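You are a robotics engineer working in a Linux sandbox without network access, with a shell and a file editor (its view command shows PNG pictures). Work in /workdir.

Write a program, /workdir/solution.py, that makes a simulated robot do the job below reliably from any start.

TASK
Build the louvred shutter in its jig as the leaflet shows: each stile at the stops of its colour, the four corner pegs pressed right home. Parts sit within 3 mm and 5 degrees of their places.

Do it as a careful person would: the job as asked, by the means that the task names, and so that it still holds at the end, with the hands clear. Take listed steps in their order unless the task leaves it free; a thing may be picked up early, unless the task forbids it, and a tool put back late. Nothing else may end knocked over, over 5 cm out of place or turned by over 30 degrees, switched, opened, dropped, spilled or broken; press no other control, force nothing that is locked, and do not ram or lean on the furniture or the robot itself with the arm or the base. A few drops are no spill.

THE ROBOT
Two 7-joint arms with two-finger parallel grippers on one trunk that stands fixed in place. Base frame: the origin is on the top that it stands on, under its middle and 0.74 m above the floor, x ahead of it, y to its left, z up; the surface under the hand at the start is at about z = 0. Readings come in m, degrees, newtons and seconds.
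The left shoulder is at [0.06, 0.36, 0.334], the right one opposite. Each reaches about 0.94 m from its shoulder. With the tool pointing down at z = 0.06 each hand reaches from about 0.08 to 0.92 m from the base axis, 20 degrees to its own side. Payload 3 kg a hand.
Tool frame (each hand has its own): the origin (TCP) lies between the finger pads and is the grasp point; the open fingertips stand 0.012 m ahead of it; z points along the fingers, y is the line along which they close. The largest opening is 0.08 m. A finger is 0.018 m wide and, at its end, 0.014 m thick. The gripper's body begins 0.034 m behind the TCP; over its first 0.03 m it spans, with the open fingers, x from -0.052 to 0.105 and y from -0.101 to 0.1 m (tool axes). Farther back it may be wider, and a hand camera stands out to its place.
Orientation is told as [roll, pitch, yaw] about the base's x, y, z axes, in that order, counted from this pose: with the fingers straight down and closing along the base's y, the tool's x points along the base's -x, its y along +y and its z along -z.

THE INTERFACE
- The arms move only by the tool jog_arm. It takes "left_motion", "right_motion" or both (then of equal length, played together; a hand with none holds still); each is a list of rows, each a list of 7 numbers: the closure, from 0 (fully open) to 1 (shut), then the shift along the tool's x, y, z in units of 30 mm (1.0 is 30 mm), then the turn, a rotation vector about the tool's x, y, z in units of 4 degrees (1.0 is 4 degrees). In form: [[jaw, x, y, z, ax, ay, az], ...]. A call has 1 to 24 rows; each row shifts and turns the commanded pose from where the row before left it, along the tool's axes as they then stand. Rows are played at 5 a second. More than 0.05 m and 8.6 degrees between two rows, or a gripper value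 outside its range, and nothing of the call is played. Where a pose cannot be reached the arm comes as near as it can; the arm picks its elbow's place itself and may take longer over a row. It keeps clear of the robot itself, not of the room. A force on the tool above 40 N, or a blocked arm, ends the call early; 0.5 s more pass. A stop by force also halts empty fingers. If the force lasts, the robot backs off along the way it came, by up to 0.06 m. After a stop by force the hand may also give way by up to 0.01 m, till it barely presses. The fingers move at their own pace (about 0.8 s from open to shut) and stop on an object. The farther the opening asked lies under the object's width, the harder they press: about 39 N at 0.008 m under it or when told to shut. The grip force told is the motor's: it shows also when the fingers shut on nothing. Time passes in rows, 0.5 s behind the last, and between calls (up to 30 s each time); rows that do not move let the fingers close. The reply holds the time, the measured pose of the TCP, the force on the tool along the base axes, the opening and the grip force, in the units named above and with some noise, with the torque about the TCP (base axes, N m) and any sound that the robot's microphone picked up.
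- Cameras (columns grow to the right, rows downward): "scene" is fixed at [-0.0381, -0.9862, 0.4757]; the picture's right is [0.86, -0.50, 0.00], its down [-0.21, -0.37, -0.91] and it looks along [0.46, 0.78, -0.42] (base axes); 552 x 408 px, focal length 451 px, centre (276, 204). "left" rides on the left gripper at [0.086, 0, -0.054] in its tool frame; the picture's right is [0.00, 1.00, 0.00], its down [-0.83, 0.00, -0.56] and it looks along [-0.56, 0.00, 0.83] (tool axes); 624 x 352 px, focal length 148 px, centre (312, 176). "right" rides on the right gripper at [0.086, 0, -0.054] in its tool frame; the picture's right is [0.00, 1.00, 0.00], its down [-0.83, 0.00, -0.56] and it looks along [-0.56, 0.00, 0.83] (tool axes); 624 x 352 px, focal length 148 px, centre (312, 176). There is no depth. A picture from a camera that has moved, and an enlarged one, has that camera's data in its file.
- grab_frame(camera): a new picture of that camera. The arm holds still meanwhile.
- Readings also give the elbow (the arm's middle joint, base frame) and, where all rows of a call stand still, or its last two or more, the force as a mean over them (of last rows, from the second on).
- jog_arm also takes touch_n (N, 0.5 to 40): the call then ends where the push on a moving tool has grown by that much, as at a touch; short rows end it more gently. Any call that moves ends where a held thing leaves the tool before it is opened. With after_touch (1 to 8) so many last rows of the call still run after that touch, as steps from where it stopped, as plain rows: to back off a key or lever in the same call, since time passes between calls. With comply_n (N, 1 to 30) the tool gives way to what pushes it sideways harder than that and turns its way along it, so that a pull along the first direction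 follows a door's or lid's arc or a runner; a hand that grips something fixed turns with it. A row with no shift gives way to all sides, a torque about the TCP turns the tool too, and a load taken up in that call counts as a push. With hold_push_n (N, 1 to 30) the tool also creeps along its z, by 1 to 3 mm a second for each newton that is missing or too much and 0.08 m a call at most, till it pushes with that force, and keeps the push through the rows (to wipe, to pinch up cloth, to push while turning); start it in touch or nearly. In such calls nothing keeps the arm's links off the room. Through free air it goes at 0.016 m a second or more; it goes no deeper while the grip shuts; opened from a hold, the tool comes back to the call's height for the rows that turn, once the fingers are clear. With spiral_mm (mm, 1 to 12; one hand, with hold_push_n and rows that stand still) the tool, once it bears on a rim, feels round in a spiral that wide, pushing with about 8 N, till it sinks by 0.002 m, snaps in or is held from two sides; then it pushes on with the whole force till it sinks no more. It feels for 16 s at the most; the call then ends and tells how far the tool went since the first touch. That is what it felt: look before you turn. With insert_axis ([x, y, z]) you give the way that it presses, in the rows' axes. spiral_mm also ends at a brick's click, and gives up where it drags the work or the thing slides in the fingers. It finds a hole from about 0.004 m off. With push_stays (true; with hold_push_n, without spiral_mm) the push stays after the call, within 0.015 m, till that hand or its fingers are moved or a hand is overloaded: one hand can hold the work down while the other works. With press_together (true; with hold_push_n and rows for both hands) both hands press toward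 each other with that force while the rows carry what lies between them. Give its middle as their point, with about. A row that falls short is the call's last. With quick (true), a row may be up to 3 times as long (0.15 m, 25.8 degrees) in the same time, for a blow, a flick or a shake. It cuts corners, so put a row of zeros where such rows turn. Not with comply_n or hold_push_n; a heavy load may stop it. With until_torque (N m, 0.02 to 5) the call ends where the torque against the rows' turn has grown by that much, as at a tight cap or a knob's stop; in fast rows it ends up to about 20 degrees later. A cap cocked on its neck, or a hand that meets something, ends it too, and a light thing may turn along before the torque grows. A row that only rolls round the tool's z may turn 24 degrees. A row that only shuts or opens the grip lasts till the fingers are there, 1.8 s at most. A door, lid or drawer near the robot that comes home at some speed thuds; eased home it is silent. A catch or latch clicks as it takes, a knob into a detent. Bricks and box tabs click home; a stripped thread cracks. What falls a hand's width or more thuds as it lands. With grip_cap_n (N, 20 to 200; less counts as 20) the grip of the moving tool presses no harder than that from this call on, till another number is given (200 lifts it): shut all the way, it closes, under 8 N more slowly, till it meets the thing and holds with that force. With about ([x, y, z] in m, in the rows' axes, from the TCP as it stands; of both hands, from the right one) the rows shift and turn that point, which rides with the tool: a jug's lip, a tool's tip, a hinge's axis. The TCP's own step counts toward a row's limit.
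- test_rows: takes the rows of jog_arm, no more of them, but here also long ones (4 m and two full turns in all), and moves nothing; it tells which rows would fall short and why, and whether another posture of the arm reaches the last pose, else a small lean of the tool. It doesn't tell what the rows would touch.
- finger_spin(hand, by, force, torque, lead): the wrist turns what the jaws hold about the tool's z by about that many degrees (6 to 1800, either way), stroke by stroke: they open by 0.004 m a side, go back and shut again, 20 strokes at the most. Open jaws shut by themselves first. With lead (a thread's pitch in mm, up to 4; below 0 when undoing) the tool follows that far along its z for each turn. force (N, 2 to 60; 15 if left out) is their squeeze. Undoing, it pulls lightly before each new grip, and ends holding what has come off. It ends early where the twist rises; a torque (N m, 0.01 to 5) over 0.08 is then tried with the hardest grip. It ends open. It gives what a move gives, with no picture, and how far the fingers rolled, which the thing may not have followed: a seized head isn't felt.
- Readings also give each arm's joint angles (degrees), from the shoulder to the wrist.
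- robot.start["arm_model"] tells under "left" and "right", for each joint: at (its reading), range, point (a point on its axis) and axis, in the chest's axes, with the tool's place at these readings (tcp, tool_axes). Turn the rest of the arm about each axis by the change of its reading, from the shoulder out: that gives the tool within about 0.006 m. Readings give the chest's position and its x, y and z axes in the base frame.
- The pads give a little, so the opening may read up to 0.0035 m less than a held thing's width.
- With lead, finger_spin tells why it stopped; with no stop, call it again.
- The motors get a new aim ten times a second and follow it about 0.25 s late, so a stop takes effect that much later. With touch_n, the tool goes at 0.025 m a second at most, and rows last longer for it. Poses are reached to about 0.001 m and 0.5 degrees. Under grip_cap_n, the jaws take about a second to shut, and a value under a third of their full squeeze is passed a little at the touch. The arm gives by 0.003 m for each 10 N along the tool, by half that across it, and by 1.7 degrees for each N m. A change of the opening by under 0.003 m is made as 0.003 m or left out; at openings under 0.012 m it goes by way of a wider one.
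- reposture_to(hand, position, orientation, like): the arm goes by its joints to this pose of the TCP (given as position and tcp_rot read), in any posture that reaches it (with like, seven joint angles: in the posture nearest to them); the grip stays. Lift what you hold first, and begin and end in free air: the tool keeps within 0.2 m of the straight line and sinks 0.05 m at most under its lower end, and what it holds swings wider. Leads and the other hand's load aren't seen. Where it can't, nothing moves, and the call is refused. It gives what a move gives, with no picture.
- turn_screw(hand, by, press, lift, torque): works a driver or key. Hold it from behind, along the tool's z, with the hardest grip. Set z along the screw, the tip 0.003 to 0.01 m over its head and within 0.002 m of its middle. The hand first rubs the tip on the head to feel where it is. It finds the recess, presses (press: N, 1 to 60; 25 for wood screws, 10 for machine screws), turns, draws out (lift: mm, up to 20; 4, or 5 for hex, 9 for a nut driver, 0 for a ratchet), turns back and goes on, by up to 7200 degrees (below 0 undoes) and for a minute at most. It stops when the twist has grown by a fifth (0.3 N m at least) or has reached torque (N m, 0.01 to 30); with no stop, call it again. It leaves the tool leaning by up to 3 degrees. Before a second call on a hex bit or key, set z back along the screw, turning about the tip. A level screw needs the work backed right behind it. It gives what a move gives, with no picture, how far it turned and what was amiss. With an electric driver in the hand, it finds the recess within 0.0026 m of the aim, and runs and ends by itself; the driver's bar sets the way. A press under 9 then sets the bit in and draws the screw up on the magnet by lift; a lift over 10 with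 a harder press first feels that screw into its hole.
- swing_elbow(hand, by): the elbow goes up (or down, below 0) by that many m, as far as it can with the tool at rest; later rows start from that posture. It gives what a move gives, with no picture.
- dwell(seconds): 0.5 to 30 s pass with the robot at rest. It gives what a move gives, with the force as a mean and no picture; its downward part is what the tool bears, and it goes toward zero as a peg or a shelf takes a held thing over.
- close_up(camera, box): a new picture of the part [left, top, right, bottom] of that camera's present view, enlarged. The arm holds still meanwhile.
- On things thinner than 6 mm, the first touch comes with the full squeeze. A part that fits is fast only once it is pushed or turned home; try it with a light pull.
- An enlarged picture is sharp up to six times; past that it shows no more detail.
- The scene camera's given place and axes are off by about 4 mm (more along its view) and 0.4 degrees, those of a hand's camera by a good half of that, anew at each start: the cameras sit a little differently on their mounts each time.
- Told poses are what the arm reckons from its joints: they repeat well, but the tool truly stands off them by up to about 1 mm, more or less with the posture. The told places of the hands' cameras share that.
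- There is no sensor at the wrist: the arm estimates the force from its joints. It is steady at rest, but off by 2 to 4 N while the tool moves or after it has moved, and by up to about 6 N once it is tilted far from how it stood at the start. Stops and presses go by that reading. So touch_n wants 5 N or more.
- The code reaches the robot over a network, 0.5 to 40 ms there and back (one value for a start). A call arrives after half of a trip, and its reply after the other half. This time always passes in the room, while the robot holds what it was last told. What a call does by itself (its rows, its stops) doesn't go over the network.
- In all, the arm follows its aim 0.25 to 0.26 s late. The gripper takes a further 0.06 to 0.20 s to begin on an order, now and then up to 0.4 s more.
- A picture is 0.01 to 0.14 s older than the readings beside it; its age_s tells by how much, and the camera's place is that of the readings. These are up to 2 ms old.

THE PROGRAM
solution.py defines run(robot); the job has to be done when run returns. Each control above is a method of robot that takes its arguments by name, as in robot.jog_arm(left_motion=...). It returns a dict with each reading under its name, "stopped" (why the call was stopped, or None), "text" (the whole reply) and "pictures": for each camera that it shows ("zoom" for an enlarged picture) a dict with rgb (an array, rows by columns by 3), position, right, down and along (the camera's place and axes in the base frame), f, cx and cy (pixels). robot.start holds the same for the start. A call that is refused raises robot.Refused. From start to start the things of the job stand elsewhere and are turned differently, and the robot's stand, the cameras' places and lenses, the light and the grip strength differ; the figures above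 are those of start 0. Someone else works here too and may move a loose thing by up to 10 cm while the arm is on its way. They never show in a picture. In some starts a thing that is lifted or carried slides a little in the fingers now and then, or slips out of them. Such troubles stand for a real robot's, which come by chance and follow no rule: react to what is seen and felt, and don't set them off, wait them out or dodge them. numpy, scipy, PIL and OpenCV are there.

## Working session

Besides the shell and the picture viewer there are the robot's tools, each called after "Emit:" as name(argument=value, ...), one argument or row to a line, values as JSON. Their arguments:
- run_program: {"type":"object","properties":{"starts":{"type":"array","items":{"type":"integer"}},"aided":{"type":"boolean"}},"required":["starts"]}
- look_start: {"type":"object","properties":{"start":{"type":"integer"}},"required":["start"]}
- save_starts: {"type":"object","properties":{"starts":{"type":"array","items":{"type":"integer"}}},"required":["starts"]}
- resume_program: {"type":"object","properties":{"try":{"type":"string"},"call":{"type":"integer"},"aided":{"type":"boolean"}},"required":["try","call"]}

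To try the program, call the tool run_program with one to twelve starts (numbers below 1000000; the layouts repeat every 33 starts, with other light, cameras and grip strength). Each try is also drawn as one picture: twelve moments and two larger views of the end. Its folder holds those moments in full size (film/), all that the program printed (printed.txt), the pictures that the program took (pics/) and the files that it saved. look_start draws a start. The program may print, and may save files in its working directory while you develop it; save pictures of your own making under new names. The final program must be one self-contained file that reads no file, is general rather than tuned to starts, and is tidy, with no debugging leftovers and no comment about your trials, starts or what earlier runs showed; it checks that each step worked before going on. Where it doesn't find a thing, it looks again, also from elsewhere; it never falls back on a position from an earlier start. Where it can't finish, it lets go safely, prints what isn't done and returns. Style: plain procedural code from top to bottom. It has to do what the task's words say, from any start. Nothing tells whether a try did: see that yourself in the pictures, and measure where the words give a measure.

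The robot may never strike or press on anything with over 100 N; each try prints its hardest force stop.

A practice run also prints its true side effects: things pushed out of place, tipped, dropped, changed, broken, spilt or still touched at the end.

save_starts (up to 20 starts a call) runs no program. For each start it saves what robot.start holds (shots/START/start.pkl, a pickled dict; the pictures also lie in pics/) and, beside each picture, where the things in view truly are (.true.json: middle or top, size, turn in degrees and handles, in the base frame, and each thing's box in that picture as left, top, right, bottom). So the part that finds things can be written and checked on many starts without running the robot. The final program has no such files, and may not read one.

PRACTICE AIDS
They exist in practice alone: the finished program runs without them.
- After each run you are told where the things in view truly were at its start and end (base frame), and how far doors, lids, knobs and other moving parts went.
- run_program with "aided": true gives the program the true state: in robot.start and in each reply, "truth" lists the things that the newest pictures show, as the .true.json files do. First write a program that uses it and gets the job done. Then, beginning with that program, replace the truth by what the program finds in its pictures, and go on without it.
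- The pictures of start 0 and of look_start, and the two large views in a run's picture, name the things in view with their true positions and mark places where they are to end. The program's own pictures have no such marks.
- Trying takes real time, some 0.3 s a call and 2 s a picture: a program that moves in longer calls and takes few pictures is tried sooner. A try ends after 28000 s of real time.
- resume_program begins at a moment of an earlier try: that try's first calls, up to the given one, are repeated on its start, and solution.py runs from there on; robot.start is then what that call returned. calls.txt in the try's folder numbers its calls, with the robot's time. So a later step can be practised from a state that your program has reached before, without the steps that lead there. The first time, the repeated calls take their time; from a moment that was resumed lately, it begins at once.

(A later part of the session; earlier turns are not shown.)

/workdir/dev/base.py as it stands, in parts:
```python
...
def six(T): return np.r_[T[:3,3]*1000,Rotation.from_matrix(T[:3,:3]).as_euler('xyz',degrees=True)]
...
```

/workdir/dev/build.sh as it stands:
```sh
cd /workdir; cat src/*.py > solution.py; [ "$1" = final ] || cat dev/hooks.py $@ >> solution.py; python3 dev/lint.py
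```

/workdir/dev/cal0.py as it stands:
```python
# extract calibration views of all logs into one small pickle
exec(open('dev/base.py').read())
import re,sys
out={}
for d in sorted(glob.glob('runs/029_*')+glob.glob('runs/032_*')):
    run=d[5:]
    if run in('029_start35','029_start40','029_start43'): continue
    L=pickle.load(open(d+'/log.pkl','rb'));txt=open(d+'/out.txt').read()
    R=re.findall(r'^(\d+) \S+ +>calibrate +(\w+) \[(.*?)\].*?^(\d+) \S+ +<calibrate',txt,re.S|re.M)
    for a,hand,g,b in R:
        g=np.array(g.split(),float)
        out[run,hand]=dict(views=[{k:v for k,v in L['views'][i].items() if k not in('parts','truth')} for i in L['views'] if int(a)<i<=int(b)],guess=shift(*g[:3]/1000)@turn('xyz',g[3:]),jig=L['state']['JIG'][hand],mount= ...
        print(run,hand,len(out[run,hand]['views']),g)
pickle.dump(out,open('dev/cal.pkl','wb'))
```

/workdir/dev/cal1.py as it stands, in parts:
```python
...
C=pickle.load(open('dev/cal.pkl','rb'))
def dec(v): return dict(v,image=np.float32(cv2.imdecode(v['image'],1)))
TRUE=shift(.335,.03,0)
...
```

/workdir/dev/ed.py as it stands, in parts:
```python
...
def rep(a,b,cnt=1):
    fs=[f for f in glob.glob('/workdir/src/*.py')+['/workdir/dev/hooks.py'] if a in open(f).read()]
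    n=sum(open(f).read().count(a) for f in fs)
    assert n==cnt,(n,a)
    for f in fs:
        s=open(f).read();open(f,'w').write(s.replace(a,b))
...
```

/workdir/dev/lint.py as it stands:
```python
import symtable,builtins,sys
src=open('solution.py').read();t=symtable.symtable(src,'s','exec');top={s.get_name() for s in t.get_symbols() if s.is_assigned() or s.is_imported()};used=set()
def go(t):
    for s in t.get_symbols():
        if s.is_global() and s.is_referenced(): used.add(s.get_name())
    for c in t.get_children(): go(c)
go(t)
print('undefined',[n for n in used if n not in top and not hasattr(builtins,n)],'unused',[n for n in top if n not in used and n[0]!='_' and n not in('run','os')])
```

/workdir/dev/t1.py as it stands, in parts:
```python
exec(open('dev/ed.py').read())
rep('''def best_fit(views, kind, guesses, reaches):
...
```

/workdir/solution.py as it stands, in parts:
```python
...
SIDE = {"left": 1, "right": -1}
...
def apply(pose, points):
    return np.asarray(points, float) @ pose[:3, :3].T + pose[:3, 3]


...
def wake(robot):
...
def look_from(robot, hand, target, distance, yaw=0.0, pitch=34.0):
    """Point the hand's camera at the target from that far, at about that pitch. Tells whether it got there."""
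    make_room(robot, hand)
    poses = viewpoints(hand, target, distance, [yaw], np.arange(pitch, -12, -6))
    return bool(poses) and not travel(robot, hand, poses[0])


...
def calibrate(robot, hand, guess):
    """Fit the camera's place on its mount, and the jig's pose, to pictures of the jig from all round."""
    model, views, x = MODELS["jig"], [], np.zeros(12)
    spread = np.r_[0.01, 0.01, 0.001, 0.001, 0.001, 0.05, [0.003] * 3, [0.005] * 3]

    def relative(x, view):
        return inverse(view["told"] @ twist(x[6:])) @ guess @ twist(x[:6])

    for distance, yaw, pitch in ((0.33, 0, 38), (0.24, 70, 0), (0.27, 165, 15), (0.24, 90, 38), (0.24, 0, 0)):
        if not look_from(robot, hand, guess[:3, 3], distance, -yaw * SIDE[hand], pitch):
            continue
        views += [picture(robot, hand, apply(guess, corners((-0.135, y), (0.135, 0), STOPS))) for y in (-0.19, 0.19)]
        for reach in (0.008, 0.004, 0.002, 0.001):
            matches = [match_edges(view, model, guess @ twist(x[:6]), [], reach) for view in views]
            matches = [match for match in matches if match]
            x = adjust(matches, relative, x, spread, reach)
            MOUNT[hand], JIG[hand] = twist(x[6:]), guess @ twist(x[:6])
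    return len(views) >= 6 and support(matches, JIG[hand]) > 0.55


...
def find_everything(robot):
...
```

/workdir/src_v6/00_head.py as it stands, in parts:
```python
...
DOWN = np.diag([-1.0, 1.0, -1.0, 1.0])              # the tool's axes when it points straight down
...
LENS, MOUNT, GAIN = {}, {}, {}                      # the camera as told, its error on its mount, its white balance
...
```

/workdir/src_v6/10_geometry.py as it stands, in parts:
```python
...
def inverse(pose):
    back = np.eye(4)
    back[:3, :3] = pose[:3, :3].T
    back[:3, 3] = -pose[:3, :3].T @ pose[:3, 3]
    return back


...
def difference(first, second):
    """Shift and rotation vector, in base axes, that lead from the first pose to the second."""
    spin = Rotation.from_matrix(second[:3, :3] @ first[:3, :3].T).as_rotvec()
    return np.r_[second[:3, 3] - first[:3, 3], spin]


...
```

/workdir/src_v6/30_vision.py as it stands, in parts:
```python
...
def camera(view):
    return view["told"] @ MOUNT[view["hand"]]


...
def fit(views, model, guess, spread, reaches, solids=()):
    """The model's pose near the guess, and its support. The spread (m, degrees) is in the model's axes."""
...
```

```bash
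cd /workdir && cat > dev/cal2.py <<'EOF'
import sys;_a=sys.argv;__name__='x'
exec(open('dev/cal1.py').read())
def stations(key):
    c=C[key];V=[dec(v) for v in c['views']];hand=key[1];out=[]
    for n in range(0,10,2):
        MOUNT[hand]=c['mount']
        p,s=fit(V[n:n+2],model,c['jig'],(.01,.01,.01,3,3,3),(0.004,0.002,0.001,0.001))
        cam=TRUE@inverse(p)@camera(V[n])
        out.append((six(inverse(V[n]['told'])@cam),s,difference(V[n]['told'],cam)*np.r_[[1000]*3,[57.3]*3],six(V[n]['tool']@DOWN)))
    return out
for key in [(a.split(':')[0],a.split(':')[1]) for a in _a[1:]]:
    print(key)
    for m,s,d,t in stations(key): print('  ',m,'%.2f'%s,d,t.round(0))
EOF
python3 dev/cal2.py 032_start48:right 032_start48:left 032_start47:right 032_start47:left 032_start43:right 032_start53:right 029_start33:right 029_start33:left
```

```text
('032_start48', 'right')
   [ 0.86  0.62 -1.34  0.    0.11  0.56] 0.75 [ 0.7   0.86  1.29  0.07  0.   -0.57] [391.  30. 226.  -0.  38.   0.]
   [ 1.67 -0.6  -1.68 -0.23 -0.35  0.44] 0.89 [-2.06 -0.78  1.06  0.2  -0.12 -0.56] [319. -17. 137.   0.   0.  70.]
   [ 2.8   0.89 -0.85 -0.19 -0.41  0.3 ] 0.84 [-1.27 -2.56  1.1   0.32  0.11 -0.42] [356.  24. 173.   0.  15. 165.]
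   [ 1.06  0.03 -1.06 -0.34  0.24  0.5 ] 0.83 [-1.07  0.09  1.05  0.34  0.21 -0.52] [336.  79. 137.  -0.  38.  90.]
   [ 0.2   0.83 -1.14 -0.01 -0.08  0.58] 0.94 [ 0.05  0.19  1.41  0.26 -0.01 -0.53] [287.  30. 136.   0.   0.  -0.]
('032_start48', 'left')
   [-0.57 -0.95 -9.17 -0.15  0.08 -0.03] 0.80 [-0.33 -0.58  9.21  0.08 -0.15  0.02] [390.  30. 227.   0.  38.  -0.]
   [-0.85 -1.16 -8.59 -0.2   0.11 -0.04] 0.94 [-2.82  5.15  6.44 -0.16 -0.13  0.1 ] [318.  77. 137.   0.  -0. -70.]
   [-0.64 -1.14 -9.14 -0.19  0.15 -0.02] 0.86 [ 3.78  1.65  8.26 -0.18  0.15  0.06] [ 356.   34.  173.   -0.   15. -165.]
   [-0.17 -1.   -8.98 -0.21  0.1  -0.11] 0.65 [-0.19  0.41  9.03 -0.21 -0.1   0.1 ] [335. -20. 138.   0.  38. -90.]
   [-0.52 -1.03 -8.93 -0.14  0.03 -0.09] 0.86 [-5.87 -0.53  6.81 -0.02 -0.14  0.09] [285.  30. 137.   0.   0.   0.]
('032_start47', 'right')
   [-1.06  0.52  4.11 -0.01  0.02  0.05] 0.85 [ 0.26 -1.08 -4.13  0.02 -0.01 -0.06] [390.  29. 234.  -0.  38.  -0.]
   [-1.19 -0.31  4.26 -0.06 -0.18  0.01] 0.91 [ 1.84  1.6  -3.7   0.   -0.15 -0.11] [318. -17. 144.   0.  -0.  70.]
   [-1.07 -0.53  4.26  0.01 -0.18  0.01] 0.88 [-0.61  1.26 -4.2   0.16 -0.05 -0.07] [354.  24. 181.   0.  15. 165.]
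   [-2.19 -0.14  4.29 -0.04  0.08  0.17] 0.89 [ 2.19 -0.42 -4.27  0.04  0.07 -0.17] [334.  78. 145.  -0.  38.  90.]
   [-1.49  0.21  4.52  0.   -0.05  0.08] 0.94 [ 2.71 -1.48 -3.62  0.01  0.   -0.09] [285.  30. 144.   0.   0.   0.]
('032_start47', 'left')
   [-0.26  1.14 -0.2   0.05  0.11  0.03] 0.88 [ 1.15 -0.26  0.13  0.11  0.05 -0.03] [389.  30. 236.  -0.  38.  -0.]
   [-0.36  1.09 -0.08  0.11  0.06  0.05] 0.93 [-0.05 -0.92  0.68  0.13 -0.04 -0.01] [318.  77. 145.   0.   0. -70.]
   [ 0.18  1.1  -0.33  0.13 -0.02  0.03] 0.93 [-0.85 -0.41  0.68  0.04 -0.13 -0.04] [ 354.   35.  181.    0.   15. -165.]
   [-0.15  0.84 -0.48  0.09  0.13  0.02] 0.73 [-0.15 -0.88  0.42  0.09 -0.13 -0.03] [334. -20. 146.   0.  38. -90.]
   [-0.27  1.27  0.09  0.05  0.01  0.05] 0.91 [ 1.1  -0.27  0.64  0.04  0.05 -0.03] [284.  30. 146.  -0.   0.   0.]
('032_start43', 'right')
   [ 0.53 -1.37 -0.6  -0.03 -0.16 -0.16] 0.89 [-1.32  0.53  0.69 -0.15 -0.03  0.17] [394.  30. 231.   0.  38.   0.]
   [ 1.19 -1.97 -1.1  -0.02  0.05 -0.13] 0.91 [-1.89 -1.7  -0.21  0.01 -0.03  0.13] [321. -17. 141.  -0.   0.  70.]
   [ 1.75 -1.49 -0.49 -0.23  0.19 -0.04] 0.91 [ 1.06 -2.1  -0.02 -0.1   0.26  0.1 ] [359.  24. 178.   0.  15. 165.]
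   [ 0.6  -1.77 -0.99 -0.06  0.07 -0.07] 0.87 [-0.59 -1.7   1.1   0.06  0.07  0.07] [338.  78. 142.   0.  38.  90.]
   [ 0.57 -1.59 -0.65 -0.13 -0.1  -0.24] 0.94 [-1.68  0.58 -0.35 -0.22 -0.13  0.14] [290.  30. 142.   0.   0.  -0.]
('032_start53', 'right')
   [-1.19  2.01 -0.68  0.14  0.04  0.01] 0.89 [ 2.05 -1.19  0.56  0.04  0.14 -0.01] [389.  31. 234.  -0.  38.   0.]
   [-1.16  1.61 -0.29  0.11 -0.01 -0.02] 0.88 [ 1.49  0.7   1.15 -0.11  0.02  0.01] [317. -16. 144.   0.   0.  70.]
   [-0.96  1.25 -0.43  0.11 -0.01 -0.  ] 0.92 [-0.75  1.2   0.82 -0.02 -0.11 -0.  ] [354.  24. 181.   0.  15. 165.]
   [-1.8   1.23 -0.58  0.06  0.09  0.08] 0.91 [ 1.8   1.27  0.5  -0.06  0.08 -0.08] [334.  79. 145.   0.  38.  90.]
   [-1.13  1.95 -0.25  0.15  0.03  0.02] 0.93 [ 1.47 -1.13  1.31  0.03  0.15 -0.  ] [284.  30. 145.  -0.  -0.  -0.]
('029_start33', 'right')
   [ 1.23 -0.59  0.15  0.11  0.02  0.04] 0.83 [-0.59  1.23 -0.12  0.01  0.11 -0.05] [392.  31. 235.   0.  38.   0.]
   [ 1.41 -0.85  0.28 -0.06 -0.03  0.08] 0.89 [-1.51 -0.02 -0.72  0.07 -0.01 -0.08] [319. -17. 145.  -0.  -0.  70.]
   [ 1.37 -0.85  0.2  -0.02 -0.21 -0.02] 0.88 [ 0.36 -1.52 -0.47  0.2  -0.04 -0.05] [357.  23. 181.  -0.  15. 165.]
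   [ 0.87 -0.56 -0.03 -0.08 -0.02  0.07] 0.85 [-0.87 -0.55  0.06  0.08 -0.03 -0.07] [336.  79. 145.   0.  38.  90.]
   [ 1.25 -0.25  0.07  0.15  0.02  0.09] 0.92 [-0.16  1.25 -0.2   0.07  0.14 -0.07] [288.  31. 146.   0.   0.  -0.]
('029_start33', 'left')
   [ 1.   -2.29  0.65 -0.06 -0.03 -0.06] 0.86 [-2.33  1.   -0.49 -0.02 -0.06  0.06] [392.  31. 238.   0.  38.  -0.]
   [ 0.32 -2.38  0.95  0.01 -0.08 -0.03] 0.91 [-0.18  1.44 -2.13 -0.02  0.08 -0.02] [322.  78. 147.   0.  -0. -70.]
   [ 0.19 -2.29  0.75 -0.14 -0.27 -0.09] 0.89 [ 1.9   0.3  -1.46  0.24  0.21 -0.  ] [ 358.   34.  183.    0.   15. -165.]
   [ 1.88 -1.49  1.07  0.19 -0.38 -0.23] 0.82 [ 1.88  1.54 -0.98  0.19  0.36  0.25] [338. -20. 147.  -0.  38. -90.]
   [ 0.61 -1.95  0.62 -0.08  0.05  0.03] 0.91 [-1.27  0.61 -1.61  0.06 -0.08  0.  ] [287.  32. 147.   0.   0.   0.]
```

```bash
cd /workdir && cat dev/ed.py && python3 - <<'EOF'
exec(open('dev/ed.py').read())
rep('''    for distance, yaw, pitch in ((0.33, 0, 38), (0.24, 70, 0), (0.27, 165, 15), (0.24, 90, 38), (0.24, 0, 0)):
        if not look_from(robot, hand, guess[:3, 3], distance, -yaw * SIDE[hand], pitch):
''','''    for aside, distance, yaw, pitch in ((0, 0.33, 0, 38), (-0.15, 0.24, 0, 10), (0.15, 0.24, 0, 10), (0, 0.24, 70, 0),
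                                        (0, 0.27, 165, 15), (0, 0.24, 90, 38), (0, 0.24, 0, 0)):
        if not look_from(robot, hand, apply(guess, (0, aside * SIDE[hand], 0)), distance, -yaw * SIDE[hand], pitch):
''')
EOF
cat > dev/calonly.py <<'EOF'
def survey(robot, stations): pass
def _run(robot):
    wake(robot); find_everything(robot)
EOF
sh dev/build.sh dev/calonly.py; tail -30 solution.py | head -14
```

```text
import glob
def rep(a,b,cnt=1):
    fs=[f for f in glob.glob('/workdir/src/*.py')+['/workdir/dev/hooks.py'] if a in open(f).read()]
    n=sum(open(f).read().count(a) for f in fs)
    assert n==cnt,(n,a)
    for f in fs:
        s=open(f).read();open(f,'w').write(s.replace(a,b))
def fn(name,new):
    import re
    for f in sorted(glob.glob('/workdir/src/*.py')):
        s=open(f).read();m=re.search(r'^def %s\(.*?(?=^\S|\Z)'%name,s.replace('\ndef %s('%name,'\ndef %s('%name),re.S|re.M) if ('def %s('%name) in s else None
        if m:
            i=m.start();m2=re.search(r'^\S',s[i+3:].split('\n',1)[1],re.M)
            j=len(s) if not m2 else i+3+len(s[i+3:].split('\n',1)[0])+1+m2.start()
            open(f,'w').write(s[:i]+(new.strip('\n')+'\n\n\n' if new.strip() else '')+s[j:]);return
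    raise KeyError(name)
undefined [] unused []
    v = _picture(robot, hand, *a, **k); v['id'] = _N[0]
    _VIEWS[v['id']] = dict(v, image=cv2.imencode('.jpg', v['image'].clip(0, 255).astype(np.uint8), [1, 95])[1], parts=[dict(p) for p in PARTS], truth=NOW.get('truth')); return v
_fit = fit; _Q = [0]; _best_fit = best_fit
def best_fit(views, kind, guesses, reaches, *a):
    _Q[0] = 1; r = _best_fit(views, kind, guesses, reaches, *a); _Q[0] = 0
    _P('fit#%d' % len(_FITS), 'BEST of', len(guesses), [v['id'] for v in views], _s(r))
    if r[0]: _FITS.append(([v['id'] for v in views], kind, None, None, reaches, [np.float32(s) for s in surroundings()], r[0]['pose']))
    return r
def fit(views, model, guess, spread, reaches, solids=(), **k):
    r = _fit(views, model, guess, spread, reaches, solids, **k)
    if _Q[0]: return r
    name = [n for n in MODELS if MODELS[n] is model][0]
    _P('fit#%d' % len(_FITS), name, [v['id'] for v in views], _six(r[0]), 'd', _d(guess, r[0]), 'sup %.2f' % r[1])
    _FITS.append(([v['id'] for v in views], name, guess, spread, reaches, [np.float32(s) for s in solids], r[0])); return r
```

Emit:
run_program(
  starts=[48,47,43,37,41],
)

```text
start 48: the program ran to its end; ended at 76 s after 52 calls; force stops 0; side effects: none; picture: runs/033_start48/film.png
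truly, at the start (base frame, m): front shutter stile middle [0.405, 0.34, 0.018], turned 1.0 degrees; cover strip middle [0.384, 0.43, 0.005], turned -1.0 degrees; shutter rail middle [0.424, -0.328, 0.023], turned -4.0 degrees; back shutter stile middle [0.37, 0.258, 0.018], turned 2.0 degrees; cover strip middle [0.417, 0.553, 0.005], turned -18.0 degrees; shutter rail middle [0.505, -0.202, 0.023], turned -173.0 degrees; louvre slat middle [0.29, -0.213, 0.023], turned -90.0 degrees; louvre slat middle [0.29, -0.247, 0.023], turned -90.0 degrees; louvre slat middle [0.29, -0.281, 0.023], turned -90.0 degrees; louvre slat middle [0.29, -0.315, 0.023], turned -90.0 degrees; louvre slat middle [0.29, -0.349, 0.023], turned -90.0 degrees; louvre slat middle [0.29, -0.383, 0.023], turned -90.0 degrees; louvre slat middle [0.29, -0.417, 0.023], turned -90.0 degrees; corner peg middle [0.267, -0.485, 0.034], turned -90.0 degrees; corner peg middle [0.309, -0.485, 0.034], turned -90.0 degrees; corner peg middle [0.351, -0.485, 0.034], turned -90.0 degrees
truly, at the end (base frame, m): front shutter stile middle [0.405, 0.34, 0.018], turned 1.0 degrees; cover strip middle [0.384, 0.43, 0.005], turned -1.0 degrees; shutter rail middle [0.424, -0.328, 0.023], turned -4.0 degrees; back shutter stile middle [0.37, 0.258, 0.018], turned 2.0 degrees; cover strip middle [0.417, 0.553, 0.005], turned -18.0 degrees; shutter rail middle [0.505, -0.202, 0.023], turned -173.0 degrees; louvre slat middle [0.29, -0.213, 0.023], turned -90.0 degrees; louvre slat middle [0.29, -0.247, 0.023], turned -90.0 degrees; louvre slat middle [0.29, -0.281, 0.023], turned -90.0 degrees; louvre slat middle [0.29, -0.315, 0.023], turned -90.0 degrees; louvre slat middle [0.29, -0.349, 0.023], turned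 -90.0 degrees; louvre slat middle [0.29, -0.383, 0.023], turned -90.0 degrees; louvre slat middle [0.29, -0.417, 0.023], turned -90.0 degrees; shutter leaflet middle [0.653, 0.041, 0.133], turned -90.0 degrees

start 47: the program ran to its end; ended at 79 s after 52 calls; force stops 0; side effects: none; picture: runs/033_start47/film.png
truly, at the start (base frame, m): front shutter stile middle [0.37, 0.345, 0.018], turned -175.0 degrees; cover strip middle [0.331, 0.421, 0.005], turned -2.0 degrees; shutter rail middle [0.436, -0.339, 0.023], turned -4.0 degrees; back shutter stile middle [0.33, 0.259, 0.018], turned 6.0 degrees; cover strip middle [0.325, 0.499, 0.005], turned -180.0 degrees; shutter rail middle [0.551, -0.337, 0.023], turned -20.0 degrees; louvre slat middle [0.29, -0.213, 0.023], turned -90.0 degrees; louvre slat middle [0.29, -0.247, 0.023], turned -90.0 degrees; louvre slat middle [0.29, -0.281, 0.023], turned -90.0 degrees; louvre slat middle [0.29, -0.315, 0.023], turned -90.0 degrees; louvre slat middle [0.29, -0.349, 0.023], turned -90.0 degrees; louvre slat middle [0.29, -0.383, 0.023], turned -90.0 degrees; louvre slat middle [0.29, -0.417, 0.023], turned -90.0 degrees; corner peg middle [0.267, -0.485, 0.034], turned -90.0 degrees; corner peg middle [0.309, -0.485, 0.034], turned -90.0 degrees; corner peg middle [0.351, -0.485, 0.034], turned -90.0 degrees
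truly, at the end (base frame, m): front shutter stile middle [0.37, 0.345, 0.018], turned -175.0 degrees; cover strip middle [0.331, 0.421, 0.005], turned -2.0 degrees; shutter rail middle [0.436, -0.339, 0.023], turned -4.0 degrees; back shutter stile middle [0.33, 0.259, 0.018], turned 6.0 degrees; cover strip middle [0.325, 0.499, 0.005], turned -180.0 degrees; shutter rail middle [0.551, -0.337, 0.023], turned -20.0 degrees; louvre slat middle [0.29, -0.213, 0.023], turned -90.0 degrees; louvre slat middle [0.29, -0.247, 0.023], turned -90.0 degrees; louvre slat middle [0.29, -0.281, 0.023], turned -90.0 degrees; louvre slat middle [0.29, -0.315, 0.023], turned -90.0 degrees; louvre slat middle [0.29, -0.349, 0.023], turned -90.0 degrees; louvre slat middle [0.29, -0.383, 0.023], turned -90.0 degrees; louvre slat middle [0.29, -0.417, 0.023], turned -90.0 degrees; corner peg middle [0.393, -0.485, 0.034], turned -90.0 degrees; shutter leaflet middle [0.654, 0.05, 0.133], turned -90.0 degrees

start 43: the program ran to its end; ended at 77 s after 52 calls; force stops 0; side effects: none; picture: runs/033_start43/film.png
truly, at the start (base frame, m): front shutter stile middle [0.342, 0.354, 0.018], turned 1.0 degrees; cover strip middle [0.397, 0.413, 0.005], turned -1.0 degrees; shutter rail middle [0.487, -0.282, 0.023], turned 0.0 degrees; back shutter stile middle [0.47, 0.279, 0.018], turned 0.0 degrees; cover strip middle [0.278, 0.511, 0.005], turned 13.0 degrees; shutter rail middle [0.391, -0.581, 0.023], turned 105.0 degrees; louvre slat middle [0.29, -0.213, 0.023], turned -90.0 degrees; louvre slat middle [0.29, -0.247, 0.023], turned -90.0 degrees; louvre slat middle [0.29, -0.281, 0.023], turned -90.0 degrees; louvre slat middle [0.29, -0.315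, 0.023], turned -90.0 degrees; louvre slat middle [0.29, -0.349, 0.023], turned -90.0 degrees; louvre slat middle [0.29, -0.383, 0.023], turned -90.0 degrees; louvre slat middle [0.29, -0.417, 0.023], turned -90.0 degrees; corner peg middle [0.267, -0.485, 0.034], turned -90.0 degrees; corner peg middle [0.309, -0.485, 0.034], turned -90.0 degrees; corner peg middle [0.351, -0.485, 0.034], turned -90.0 degrees
truly, at the end (base frame, m): front shutter stile middle [0.342, 0.354, 0.018], turned 1.0 degrees; cover strip middle [0.397, 0.413, 0.005], turned -1.0 degrees; shutter rail middle [0.487, -0.282, 0.023], turned 0.0 degrees; back shutter stile middle [0.47, 0.279, 0.018], turned 0.0 degrees; cover strip middle [0.278, 0.511, 0.005], turned 13.0 degrees; shutter rail middle [0.391, -0.581, 0.023], turned 105.0 degrees; louvre slat middle [0.29, -0.213, 0.023], turned -90.0 degrees; louvre slat middle [0.29, -0.247, 0.023], turned -90.0 degrees; louvre slat middle [0.29, -0.281, 0.023], turned -90.0 degrees; louvre slat middle [0.29, -0.315, 0.023], turned -90.0 degrees; louvre slat middle [0.29, -0.349, 0.023], turned -90.0 degrees; louvre slat middle [0.29, -0.383, 0.023], turned -90.0 degrees; louvre slat middle [0.29, -0.417, 0.023], turned -90.0 degrees; corner peg middle [0.267, -0.485, 0.034], turned -90.0 degrees; corner peg middle [0.309, -0.485, 0.034], turned -90.0 degrees; corner peg middle [0.351, -0.485, 0.034], turned -90.0 degrees

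start 37: the program ran to its end; ended at 78 s after 52 calls; force stops 0; side effects: none; picture: runs/033_start37/film.png
truly, at the start (base frame, m): front shutter stile middle [0.314, 0.344, 0.018], turned 2.0 degrees; cover strip middle [0.339, 0.406, 0.005], turned 1.0 degrees; shutter rail middle [0.448, -0.335, 0.023], turned -2.0 degrees; back shutter stile middle [0.276, 0.262, 0.018], turned -2.0 degrees; cover strip middle [0.414, 0.49, 0.005], turned -173.0 degrees; shutter rail middle [0.351, -0.571, 0.023], turned 112.0 degrees; louvre slat middle [0.29, -0.213, 0.023], turned -90.0 degrees; louvre slat middle [0.29, -0.247, 0.023], turned -90.0 degrees; louvre slat middle [0.29, -0.281, 0.023], turned -90.0 degrees; louvre slat middle [0.29, -0.315, 0.023], turned -90.0 degrees; louvre slat middle [0.29, -0.349, 0.023], turned -90.0 degrees; louvre slat middle [0.29, -0.383, 0.023], turned -90.0 degrees; louvre slat middle [0.29, -0.417, 0.023], turned -90.0 degrees; corner peg middle [0.267, -0.485, 0.034], turned -90.0 degrees; corner peg middle [0.309, -0.485, 0.034], turned -90.0 degrees; corner peg middle [0.351, -0.485, 0.034], turned -90.0 degrees
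truly, at the end (base frame, m): front shutter stile middle [0.314, 0.344, 0.018], turned 2.0 degrees; cover strip middle [0.339, 0.406, 0.005], turned 1.0 degrees; shutter rail middle [0.448, -0.335, 0.023], turned -2.0 degrees; back shutter stile middle [0.276, 0.262, 0.018], turned -2.0 degrees; cover strip middle [0.414, 0.49, 0.005], turned -173.0 degrees; shutter rail middle [0.351, -0.571, 0.023], turned 112.0 degrees; louvre slat middle [0.29, -0.213, 0.023], turned -90.0 degrees; louvre slat middle [0.29, -0.247, 0.023], turned -90.0 degrees; louvre slat middle [0.29, -0.281, 0.023], turned -90.0 degrees; louvre slat middle [0.29, -0.315, 0.023], turned -90.0 degrees; louvre slat middle [0.29, -0.349, 0.023], turned -90.0 degrees; louvre slat middle [0.29, -0.383, 0.023], turned -90.0 degrees; louvre slat middle [0.29, -0.417, 0.023], turned -90.0 degrees; corner peg middle [0.267, -0.485, 0.034], turned -90.0 degrees; corner peg middle [0.309, -0.485, 0.034], turned -90.0 degrees; corner peg middle [0.351, -0.485, 0.034], turned -90.0 degrees

start 41: the program ran to its end; ended at 77 s after 52 calls; force stops 0; side effects: none; picture: runs/033_start41/film.png
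truly, at the start (base frame, m): front shutter stile middle [0.316, 0.348, 0.018], turned -1.0 degrees; cover strip middle [0.415, 0.411, 0.005], turned 0.0 degrees; shutter rail middle [0.453, -0.309, 0.023], turned -5.0 degrees; back shutter stile middle [0.324, 0.259, 0.018], turned 4.0 degrees; cover strip middle [0.387, 0.495, 0.005], turned 172.0 degrees; shutter rail middle [0.569, -0.295, 0.023], turned -157.0 degrees; louvre slat middle [0.29, -0.213, 0.023], turned -90.0 degrees; louvre slat middle [0.29, -0.247, 0.023], turned -90.0 degrees; louvre slat middle [0.29, -0.281, 0.023], turned -90.0 degrees; louvre slat middle [0.29, -0.315, 0.023], turned -90.0 degrees; louvre slat middle [0.29, -0.349, 0.023], turned -90.0 degrees; louvre slat middle [0.29, -0.383, 0.023], turned -90.0 degrees; louvre slat middle [0.29, -0.417, 0.023], turned -90.0 degrees; corner peg middle [0.267, -0.485, 0.034], turned -90.0 degrees; corner peg middle [0.309, -0.485, 0.034], turned -90.0 degrees; corner peg middle [0.351, -0.485, 0.034], turned -90.0 degrees
truly, at the end (base frame, m): front shutter stile middle [0.316, 0.348, 0.018], turned -1.0 degrees; cover strip middle [0.415, 0.411, 0.005], turned 0.0 degrees; shutter rail middle [0.453, -0.309, 0.023], turned -5.0 degrees; back shutter stile middle [0.324, 0.259, 0.018], turned 4.0 degrees; cover strip middle [0.387, 0.495, 0.005], turned 172.0 degrees; shutter rail middle [0.569, -0.295, 0.023], turned -157.0 degrees; louvre slat middle [0.29, -0.213, 0.023], turned -90.0 degrees; louvre slat middle [0.29, -0.247, 0.023], turned -90.0 degrees; louvre slat middle [0.29, -0.281, 0.023], turned -90.0 degrees; louvre slat middle [0.29, -0.315, 0.023], turned -90.0 degrees; louvre slat middle [0.29, -0.349, 0.023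], turned -90.0 degrees; louvre slat middle [0.29, -0.383, 0.023], turned -90.0 degrees; louvre slat middle [0.29, -0.417, 0.023], turned -90.0 degrees; corner peg middle [0.393, -0.485, 0.034], turned -90.0 degrees; shutter leaflet middle [0.654, 0.05, 0.133], turned -90.0 degrees
```

```bash
cd /workdir && for r in runs/033_*; do echo $r; grep -E "JIG|TRAVELF" $r/out.txt; done; sed -i "s#sorted(glob.glob('runs/029_\*')+glob.glob('runs/032_\*'))#sorted(glob.glob('runs/033_*'))#" dev/cal0.py; python3 dev/cal0.py >/dev/null; sed -i 's/range(0,10,2)/range(0,len(V),2)/' dev/cal2.py; python3 dev/cal2.py 033_start48:right 033_start47:right 033_start43:right 033_start37:right
```

```text
runs/033_start37
52 78s  JIG left [335.2 30.2 -0.2 0.0 -0.0 0.1] [0.1 1.0 -3.6 0.1 -0.0 -0.1]
52 78s  JIG right [335.9 30.4 0.9 0.1 -0.1 -0.1] [1.3 0.4 -0.5 0.1 -0.4 -0.2]
runs/033_start41
52 77s  JIG left [335.2 29.8 0.1 -0.0 -0.1 -0.0] [-0.9 -0.3 3.6 -0.0 0.3 -0.3]
52 77s  JIG right [335.1 29.6 0.3 -0.0 -0.0 -0.1] [-0.0 0.1 3.0 -0.1 0.2 -0.2]
runs/033_start43
52 77s  JIG left [335.3 29.9 0.3 0.1 -0.1 -0.0] [0.2 -2.5 -3.0 0.1 0.0 0.1]
52 77s  JIG right [335.5 31.2 -0.4 0.1 -0.1 0.1] [1.5 -1.7 -0.2 -0.2 -0.0 -0.3]
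runs/033_start47
52 79s  JIG left [334.6 29.9 -0.3 -0.0 0.1 0.1] [-0.3 1.1 -0.0 0.1 0.0 -0.0]
52 79s  JIG right [334.6 29.8 0.2 -0.0 0.1 0.0] [-1.5 -0.0 4.1 0.0 -0.0 0.1]
runs/033_start48
52 76s  JIG left [335.0 30.3 -0.3 0.0 0.0 0.0] [-0.5 -1.2 -8.7 -0.2 0.1 -0.1]
52 76s  JIG right [335.5 30.2 -0.1 -0.1 0.0 -0.1] [0.7 1.1 -0.7 -0.0 -0.2 0.6]
('033_start48', 'right')
   [ 0.97  0.53 -1.38  0.    0.12  0.57] 0.75 [ 0.62  0.97  1.34  0.08  0.   -0.58] [391.  30. 226.   0.  38.   0.]
   [ 1.11  0.75 -1.28  0.01 -0.08  0.59] 0.87 [ 0.15  1.1   1.48  0.17  0.02 -0.57] [312. 180. 143.   0.  10.   0.]
   [ 0.02 -0.12 -0.61 -0.22 -0.12  0.61] 0.89 [-0.36  0.02  0.51  0.14 -0.22 -0.6 ] [ 312. -120.  143.    0.   10.    0.]
   [ 1.53 -0.4  -1.64 -0.21 -0.35  0.46] 0.90 [-1.86 -0.65  1.14  0.18 -0.1  -0.58] [319. -17. 136.   0.   0.  70.]
   [ 2.74  0.72 -0.82 -0.18 -0.4   0.3 ] 0.82 [-1.1  -2.54  1.    0.32  0.1  -0.42] [356.  24. 173.   0.  15. 165.]
   [ 1.06  0.01 -1.06 -0.36  0.22  0.5 ] 0.84 [-1.06  0.08  1.05  0.36  0.19 -0.51] [336.  79. 137.  -0.  38.  90.]
   [ 0.31  0.67 -1.25  0.01 -0.11  0.6 ] 0.95 [-0.15  0.3   1.41  0.25  0.01 -0.56] [286.  30. 137.   0.   0.   0.]
('033_start47', 'right')
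   [-1.52  0.03  4.22 -0.01  0.11  0.05] 0.83 [-0.26 -1.54 -4.2   0.11 -0.01 -0.06] [390.  30. 234.  -0.  38.  -0.]
   [-1.08 -0.03  4.68 -0.02 -0.09  0.07] 0.91 [ 1.88 -1.07 -4.29 -0.05 -0.02 -0.1 ] [310. 180. 150.  -0.  10.   0.]
   [-1.26 -0.15  4.6  -0.05  0.01  0.1 ] 0.89 [ 1.74 -1.25 -4.27  0.05 -0.05 -0.09] [ 311. -120.  150.    0.   10.    0.]
   [-1.35 -0.22  4.41 -0.06 -0.19  0.02] 0.90 [ 2.07  1.7  -3.77  0.   -0.16 -0.12] [317. -17. 144.  -0.  -0.  70.]
   [-1.07 -0.52  4.26  0.02 -0.17  0.02] 0.88 [-0.62  1.28 -4.19  0.14 -0.06 -0.08] [354.  23. 180.  -0.  15. 165.]
   [-2.03 -0.22  4.17 -0.09  0.05  0.15] 0.83 [ 2.01 -0.51 -4.15  0.09  0.04 -0.16] [334.  78. 144.   0.  38.  90.]
   [-1.48  0.22  4.53  0.03 -0.04  0.08] 0.96 [ 2.73 -1.49 -3.62  0.01  0.03 -0.09] [284.  30. 144.  -0.   0.  -0.]
('033_start43', 'right')
   [ 1.06 -1.35 -0.72 -0.04 -0.23 -0.15] 0.87 [-1.3   1.06  0.79 -0.22 -0.04  0.17] [394.  31. 231.  -0.  38.  -0.]
   [ 0.82 -1.45 -0.49 -0.14 -0.17 -0.22] 0.93 [-1.52  0.82 -0.15 -0.25 -0.14  0.13] [314. 181. 148.   0.  10.   0.]
   [ 0.65 -2.03 -0.71 -0.09 -0.09 -0.17] 0.91 [-2.14  0.65 -0.18 -0.15 -0.09  0.11] [ 314. -120.  147.    0.   10.    0.]
   [ 1.18 -2.05 -1.01 -0.02  0.04 -0.1 ] 0.89 [-1.89 -1.72 -0.32  0.01 -0.03  0.11] [321. -17. 141.  -0.   0.  70.]
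   [ 1.5  -1.5  -0.34 -0.24  0.17 -0.05] 0.88 [ 1.08 -1.85 -0.17 -0.08  0.26  0.11] [359.  24. 178.   0.  15. 165.]
   [ 0.93 -1.89 -1.05 -0.02  0.03 -0.12] 0.90 [-0.94 -1.82  1.17  0.02  0.04  0.11] [338.  79. 142.  -0.  38.  90.]
   [ 0.4  -1.74 -0.73 -0.11 -0.08 -0.2 ] 0.94 [-1.84  0.4  -0.37 -0.17 -0.11  0.12] [289.  31. 141.   0.   0.   0.]
('033_start37', 'right')
   [ 0.6  -0.34  0.22  0.13 -0.38 -0.24] 0.88 [-0.35  0.6  -0.19 -0.37  0.13  0.27] [390.  32. 231.   0.  38.  -0.]
   [ 1.02 -0.85 -0.36  0.17 -0.32 -0.31] 0.92 [-0.92  1.02 -0.02 -0.42  0.17  0.15] [312. 182. 148.   0.  10.  -0.]
   [ 0.37 -0.56 -0.01  0.15 -0.36 -0.29] 0.91 [-0.51  0.37 -0.22 -0.45  0.15  0.12] [ 311. -118.  148.    0.   10.   -0.]
   [ 1.69 -0.31 -0.14  0.23 -0.28 -0.3 ] 0.92 [-1.71  0.26 -0.06 -0.35 -0.3   0.09] [318. -15. 141.  -0.   0.  70.]
   [ 1.44  0.65  0.31  0.09 -0.23 -0.3 ] 0.90 [-1.06 -1.2  -0.08  0.28 -0.16  0.21] [356.  25. 178.   0.  15. 165.]
   [ 1.36  0.01 -0.16  0.09 -0.26 -0.28] 0.88 [-1.36  0.03  0.16 -0.09 -0.24  0.29] [335.  81. 142.  -0.  38.  90.]
   [ 0.22 -0.6  -0.33  0.18 -0.27 -0.31] 0.94 [-0.69  0.22 -0.07 -0.4   0.17  0.11] [285.  31. 141.   0.  -0.  -0.]
```

```bash
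cd /workdir && python3 dev/sum2.py 032_start35 032_start4[0356] 032_start47 032_start49 032_start5 | cut -c1-330; cat dev/o.sh dev/g.sh
```

```text
== runs/032_start35
  [0]@87 pickX@91 p OK
  [2]@166 p c@197 OK
  [3]@209 p c@239 c@245 c@251 c@257 c@263 OK
  [11]@474 p c@491 OK
  [13]@525 p 40N@554 OK
  [14]@555 p 40N@585 OK
  [15]@586 p DROP@597 placeX@597 f118(458 -307 3 71 -89 -166|0.98) f119(458 -307 4 122 -90 144|0.58) p p OK
== runs/032_start40
  [11]@409 40N@418 pickX@418 p OK
  [12]@445 p c@464 OK
  [13]@475 p DROP@487 placeX@487 f98(464 -380 -1 0 -0 27|1.00) f99(464 -380 -0 0 -0 46|1.00) p DROP@511 placeX@511 f101(534 -187 4 -167 -89 68|0.98) f102(535 -186 4 90 -89 172|0.73) p p OK
== runs/032_start43
  [1]@120 p c@152 OK
  [2]@158 p c@188 c@194 c@200 c@206 c@212 c@218 c@224 OK
  [3]@249 p c@283 c@289 c@295 c@301 c@307 OK
  [12]@543 p c@563 OK
  [14]@601 p DROP@612 placeX@612 f111(441 -301 3 -114 -89 3|0.98) f112(463 -243 4 -104 -89 173|0.62) p p OK
== runs/032_start45
  [5]@251 DROP@260 pickX@260 f51(290 -248 8 0 -0 0|0.91) f52(290 -247 8 -0 0 0|0.75) p OK
  [12]@454 p c@474 OK
  [13]@485 p c@504 OK
  [14]@519 p 40N@550 OK
  [15]@551 p c@567 OK
  [16]@579 p c@596 OK
== runs/032_start46
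  [3]@186 p c@206 c@214 40N@215 c@220 c@226 c@232 c@238 c@244 c@250 OK
  [12]@486 p c@506 OK
  [14]@553 p c@572 OK
  [15]@585 p 40N@613 OK
== runs/032_start47
  [1]@123 p c@153 OK
  [4]@230 p c@248 OK
  [12]@440 p c@460 OK
  [16]@568 p c@585 OK
== runs/032_start49
  [1]@123 DROP@133 pickX@133 f35(370 330 -1 0 -0 1|0.93) f36(370 330 -1 0 -0 1|0.95) p OK
  [3]@220 p c@250 OK
  [10]@416 p DROP@427 placeX@427 f89(357 -261 23 90 -12 168|0.88) f90(356 -260 24 90 -12 168|0.76) p p OK
  [14]@551 p DROP@563 placeX@563 f118(260 -89 18 12 35 74|0.56) f119(261 -85 21 21 26 91|0.27) p OK
  [16]@678 f127(|0.00) f127(|0.00) f127(|0.00) f127(|0.00) f127(|0.00) f127(256 -163 28 178 -89 -178|0.65) f128(259 -163 25 81 -89 -81|0.32) f129(|0.00) f129(|0.00) f129(|0.00) f129(|0.00) f129(|0.00) f129(|0.00) FAILED
== runs/032_start50
  [0]@98 DROP@109 pickX@109 f45(371 269 -0 0 -0 1|0.90) f46(371 269 -0 -0 -0 1|0.87) p OK
  [1]@158 p c@189 OK
  [3]@233 p DROP@245 placeX@245 f67(567 -304 -0 -0 0 160|0.95) f68(567 -304 0 0 0 161|0.95) @266the right forearm leant on something, up to 31 N pickX@266 @267the right forearm leant on something, up to 5 N f70(567 -304 0 -0 0 161|0.93) f71(567 -304 0 0 0 161|0.97) choose_gripX@280 c@295 f72(581 -420 0 0 0 180|0.96) f73(581 -420
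  [11]@630 p c@651 c@657 c@663 OK
  [12]@674 p c@694 OK
  [14]@740 p c@759 OK
  [16]@801 p c@816 OK
== runs/032_start51
  [11]@440 p c@458 OK
  [12]@469 p c@489 OK
  [13]@500 p c@521 OK
  [15]@563 p c@581 OK
== runs/032_start52
  [11]@421 p DROP@434 placeX@434 f97(417 263 0 -1 0 173|0.99) f98(417 263 0 0 0 173|0.97) pickX@458 f100(417 263 0 1 0 173|0.81) f101(417 263 0 0 0 173|0.90) choose_gripX@473 p OK
  [12]@496 choose_gripX@496 f105(347 278 0 1 0 175|0.79) f106(346 278 0 0 0 175|0.83) choose_gripX@520 c@537 f107(580 422 0 1 -0 -0|0.79) f108(580 422 0 0 -0 -0|0.85) p c@571 OK
== runs/032_start53
  [11]@405 p c@426 OK
  [15]@525 p c@543 40N@554 OK
  [16]@555 p 40N@583 OK
# sh dev/o.sh RUN from to [width]
awk -v a=$2 -v b=$3 '$1>=a && $1<=b' runs/$1/out.txt | grep -v "unwind" | sed -E 's/^([0-9]+) [0-9]+s +/\1 /; s/-0\.0/0/g; s/\.0\b//g; s/stopped in row/row/; s/\((left|right) hand\)//; s/the force on the tool passed its limit/LIMIT/; s/\(the read.*//' | cut -c1-${4:-170}
sh dev/o.sh $1 $2 $3 175 | grep -v "settled\|>choose" | sed -E "s/ o [0-9.]+//; s/\{'touch_n': ([0-9]+)\}/t\1/; s/play . //; s/ +q\[.*//"
```

```bash
cd /workdir && sh dev/o.sh 032_start46 196 275 | cut -c1-150
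```

```text
196 play r 4 [532.3 -464.1 40 0 0 -66.7] err (0.5 -0.5 0.1 0 0.1 0.1) F [-2.9, 0.6, 2.2] o 39.9   
197 play r 11 [532.3 -464.1 90 0 0 -66.7] err (-0.2 -0.1 0 0 0.1 0.1) F [-1.7, -0.4, -2.7] o 39.9   
197 <pick True
197 >place  right rail[531.8 -463.6 49.9 0 0 113.3] [0 -150 12 0 0 0] [0 0 0 0 0 180]
198 play r 23 [335.8 -120 128.3 -0.2 0 0.2] err (-0.4 -0.1 -0.7 0.2 -0.2 0.2) F [-1.1, 0.8, -1.6] o 39.9   q[ 52  -6 -12 163  -3  23  43]
200 fit#47 rail [199, 200] [334.8 -120.3 87.4 -0.1 0 -179.6] d (-0.1 -0.2 -0.1 0 0.2 0) sup 0.87
200 >dip_in  right rail[334.8 -120.3 87.4 -0.1 0 -179.6] [335 -120.5 12.2 0.1 0 -179.9] [ 0. -1.  0.]
201 play r 7 [336.8 -117.7 99.4 -0.2 -3.1 0.1] err (-0.1 -0.6 -0.8 0.2 0 0.2) F [-1.4, 1.2, -0.7] o 39.9   
202 settled (0 -0.6 -0.3 0.2 0 0.2)
203 play r 9 [336.8 -117.7 85.9 -0.2 -3.1 0.1] err (0.6 0 0 0.2 0 0.2) F [-1, 1.2, 0.5] o 39.9 {'touch_n': 8}  
203 >touch_off  right [336.8 -117.7 85.9 -0.2 -3.1 0.1] [-1. -0.  0.]
204 play r 3 [333.8 -117.7 85.9 -0.2 -3.1 0.1] err (0.7 -0.2 -0.1 0.2 0 0.2) F [0.6, 1, -0.6] o 39.9   
205 play r 3 [333.1 -117.7 85.9 -0.2 -3.1 0.1] err (1.5 -0.1 -0.1 0.2 0 0.2) F [0.6, 1, -0.6] o 39.9   
205 <touch_off 0.0022
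206 play r 8 [335.9 -117.7 79.9 -0.2 -0.1 0.1] err (-0.5 0.6 3.2 -0.2 -0.7 -0.1) F [-2.1, 0.9, 0.4] o 39.9 {'touch_n': 8} row 6 : TOUCH 
209 settled (0 0.3 3.1 0.5 0 0.2)
210 >touch_off  right [336.6 -117.7 79.9 -0.2 -0.1 0.1] [ 0. -1.  0.]
211 play r 3 [336.6 -120.7 79.9 -0.2 -0.1 0.1] err (0.3 3 3 1 0.1 0.2) F [-11.7, 4.3, 20.3] o 39.9   
212 play r 3 [336.6 -121.4 79.9 -0.2 -0.1 0.1] err (0.3 3.4 2.8 0.9 0.1 0.3) F [-10.2, 8, 20.8] o 39.9   
212 <touch_off 0.0003
213 <dip_in [335.9 -118 12.2 0.1 0 -179.6]
214 play r 14 [336.6 -117.7 51.4 -0.2 -0.1 0.4] err (0.2 0.2 30.8 0.4 0.3 0) F [-1.9, 0.4, 5.3] o 39.9 {'touch_n': 8} row 3 : TOUCH 
215 play r 6 [334.6 -117.7 80.7 -0.2 -0.1 0.4] err (2.1 -0.1 1.7 0.1 -0.1 0) F [-1.3, 0.3, -2.2] o 39.9  row 5 : LIMIT at 40 N 
217 play r 6 [337 -119.7 80.7 -0.2 -0.1 0.4] err (-0.1 0.6 0.8 0.3 -0.6 0.2) F [-1.6, 3.9, 2.4] o 39.9   
220 play r 14 [337 -118.8 51.4 -0.2 -0.1 0.4] err (0.3 0 29.5 0.5 -0.5 0.2) F [-0.2, -0.4, -0.3] o 39.9 {'touch_n': 8} row 3 : TOUCH 
221 play r 6 [335 -118.8 79.4 -0.2 -0.1 0.4] err (0.9 0 1.5 -0.2 -0.1 -0.2) F [-0.7, -1.1, 2.7] o 39.9   
223 play r 6 [337 -120.7 79.4 -0.2 -0.1 0.4] err (0 0.1 0.6 -0.2 0.4 -0.5) F [-2, 2.4, -2.6] o 39.9   
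226 play r 14 [337 -120.3 51.4 -0.2 -0.1 0.4] err (-0.7 0.3 26.3 -0.3 0.5 -0.2) F [-0.4, 0.8, -1.2] o 39.9 {'touch_n': 8} row 4 : TOUCH 
227 play r 6 [335 -120.3 76.2 -0.2 -0.1 0.4] err (0.8 0.4 -0.4 0.1 0 -0.1) F [-0.7, 2.2, -2.8] o 39.9   
229 play r 6 [337 -122.3 76.2 -0.2 -0.1 0.4] err (1.2 1.7 0 0.3 -0.1 -0.4) F [-0.5, 4.6, -1.8] o 39.9   
232 play r 13 [337 -120 51.4 -0.2 -0.1 0.4] err (0.6 0.3 22 0.2 -0.2 -0.1) F [-1, 1.5, -1.5] o 39.9 {'touch_n': 8} row 4 : TOUCH 
233 play r 6 [335 -120 71.9 -0.2 -0.1 0.4] err (0.9 -0.1 0.1 0 0.2 -0.1) F [0, 2.8, -0.8] o 39.9   
235 play r 6 [335.8 -122 71.9 -0.2 -0.1 0.4] err (0 1.4 0.2 0.1 0.2 -0.3) F [-2.2, 6.7, -2.1] o 39.9   
238 play r 11 [335.8 -120.2 51.4 -0.2 -0.1 0.4] err (0.4 0.4 19.9 0 0.1 0.1) F [-0.2, 3, 1.1] o 39.9 {'touch_n': 8} row 4 : TOUCH 
239 play r 6 [333.8 -120.2 69.8 -0.2 -0.1 0.4] err (0.1 -0.1 -0.3 0 0.4 -0.1) F [1, 3.7, -1.4] o 39.9   
241 play r 6 [334.1 -122.2 69.8 -0.2 -0.1 0.4] err (-0.4 1.6 0.1 0.2 0.3 -0.2) F [-1.3, 9.5, -1.1] o 39.9   
244 play r 11 [334 -120.2 51.4 -0.2 -0.1 0.4] err (-0.2 -0.1 18.1 0.1 0.3 -0.1) F [-0.8, 2.8, -0.6] o 39.9 {'touch_n': 8} row 4 : TOUCH 
245 play r 6 [332 -120.2 68 -0.2 -0.1 0.4] err (1.4 0 0.8 -0.1 0.1 -0.1) F [-0.2, 1.7, 4] o 39.9   
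247 play r 6 [333.4 -122.2 68 -0.2 -0.1 0.4] err (0 1.7 0.8 0 0 -0.2) F [-2.5, 8, 1.5] o 39.9   
250 play r 10 [333.4 -120.1 51.4 -0.2 -0.1 0.4] err (0.1 0.4 17.9 0 -0.1 0.1) F [-0.1, 2.9, -1.9] o 39.9 {'touch_n': 8} row 3 : TOUCH 
251 play r 19 [336.6 -117.6 128.4 -0.2 -0.1 0.4] err (-0.5 -1.6 -0.8 -0.1 -0.1 -0.1) F [-1.9, -0.3, -3.3] o 39.9   q[ 48  -5  -7 162  -3  23  43]
253 fit#48 rail [252, 253] [341 -119.4 87 0.1 8.3 -179.8] d (5.5 0.1 -0.4 0.1 -8.3 0) sup 0.99
253 >dip_in  right rail[341 -119.4 87 0.1 8.3 -179.8] [335 -120.5 12.2 0.1 0 -179.9] [ 0. -1.  0.]
254 play r 7 [337.1 -117.7 100.1 -0.2 5.2 0.2] err (-0.1 -1.7 -0.6 -0.3 -0.3 -0.1) F [-1.8, 0.6, -1.4] o 39.9   
255 settled (-0.8 -0.4 -1 -0.2 0.2 0.1)
256 play r 9 [337.1 -117.7 86.6 -0.2 5.2 0.2] err (-0.2 -0.3 -0.5 -0.2 0.2 0.2) F [-0.5, 0, 1.5] o 39.9 {'touch_n': 8}  
256 >touch_off  right [337.1 -117.7 86.6 -0.2 5.2 0.2] [-1. -0.  0.]
257 play r 3 [334.1 -117.8 86.6 -0.2 5.2 0.2] err (-0.2 -0.6 0.2 -0.2 0.1 0.2) F [0.3, -0.4, -0.7] o 39.9   
258 play r 3 [333.4 -117.8 86.6 -0.2 5.2 0.2] err (0.5 -0.4 0.3 -0.2 0.1 0.2) F [4, -1.4, 0.2] o 39.9   
259 play r 3 [332.7 -117.8 86.6 -0.2 5.2 0.2] err (1.2 -0.4 0.3 -0.1 0.1 0.2) F [3.9, -1.3, 0.2] o 39.9   
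260 play r 3 [332 -117.8 86.6 -0.2 5.2 0.2] err (1.7 -0.7 0.5 -0.1 -0.1 0) F [6.5, -1.1, 0] o 39.9   
260 <touch_off 0.0034
261 play r 8 [335 -117.8 80.5 -0.2 8.2 0.2] err (0.3 -0.5 -0.4 -0.2 0.1 0.2) F [1, 1.4, -0.7] o 39.9 {'touch_n': 8}  
264 settled (0.1 0 -0.3 0.1 -0.3 -0.3)
265 >touch_off  right [335.7 -117.8 80.5 -0.2 8.2 0.2] [ 0. -1.  0.]
266 play r 3 [335.7 -120.8 80.5 -0.2 8.2 0.2] err (-0.5 0.4 0 0.1 -0.3 -0.1) F [-0.8, 2.3, -2.4] o 39.9   
267 play r 3 [335.7 -121.5 80.6 -0.2 8.2 0.2] err (-0.3 1 0.2 0.3 -0.2 0) F [-1.6, 3.9, -3.7] o 39.9   
268 play r 3 [335.7 -122.2 80.6 -0.2 8.2 0.2] err (-0.3 1.6 0.1 0.4 -0.3 0) F [-0.8, 5.2, -2.9] o 39.9   
268 <touch_off 0.0028
269 <dip_in [334.6 -120.5 12.2 0.1 0 -179.9]
270 play r 14 [335.7 -120.3 52.1 -0.2 8.2 0.1] err (-0.1 0.4 0.7 0 0 -0.2) F [-0.6, 0.3, 1.1] o 39.9 {'touch_n': 8}  
271 play r 4 [335.7 -120.3 52.1 -0.2 8.2 0.1] err (-0.1 0.4 0.7 0 0 -0.2) F [-0.9, 0, 1.4] o 46.8   
272 play r 10 [341.4 -120.1 91.7 -0.2 8.2 0.1] err (-0.4 0 -0.2 0 0 -0.2) F [-1.3, 0.3, -1.4] o 46.8   
272 <place True
272 >sits  right rail[335 -120.2 12.2 -0.1 0 0.1] [0 -150 12 0 0 0]
273 play r 8 [374.4 -119.6 141.6 0 34 0] err (-0.5 -0.3 0.4 0.1 0.1 -0.3) F [-1.5, 0.5, 0.4] o 79.8   
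275 fit#49 rail [274, 275] [334.4 -120.4 11.8 0 0 -0.1] d (-0.6 0.1 -0.4 0.1 -0.1 -0.2) sup 0.99
275 <sits True
275 <install True
275 >install  4
275 >choose_grip slat[289.2 -213.5 8.4 0 0 0] [0 110.7 20.1 35 0 0]
275 <choose_grip <right,[0 0 33.2 0 18 0],[0 0 0 0 0 0]>
275 >pick  right slat[289.2 -213.5 8.4 0 0 0] [0 0 33.2 0 18 0]
```

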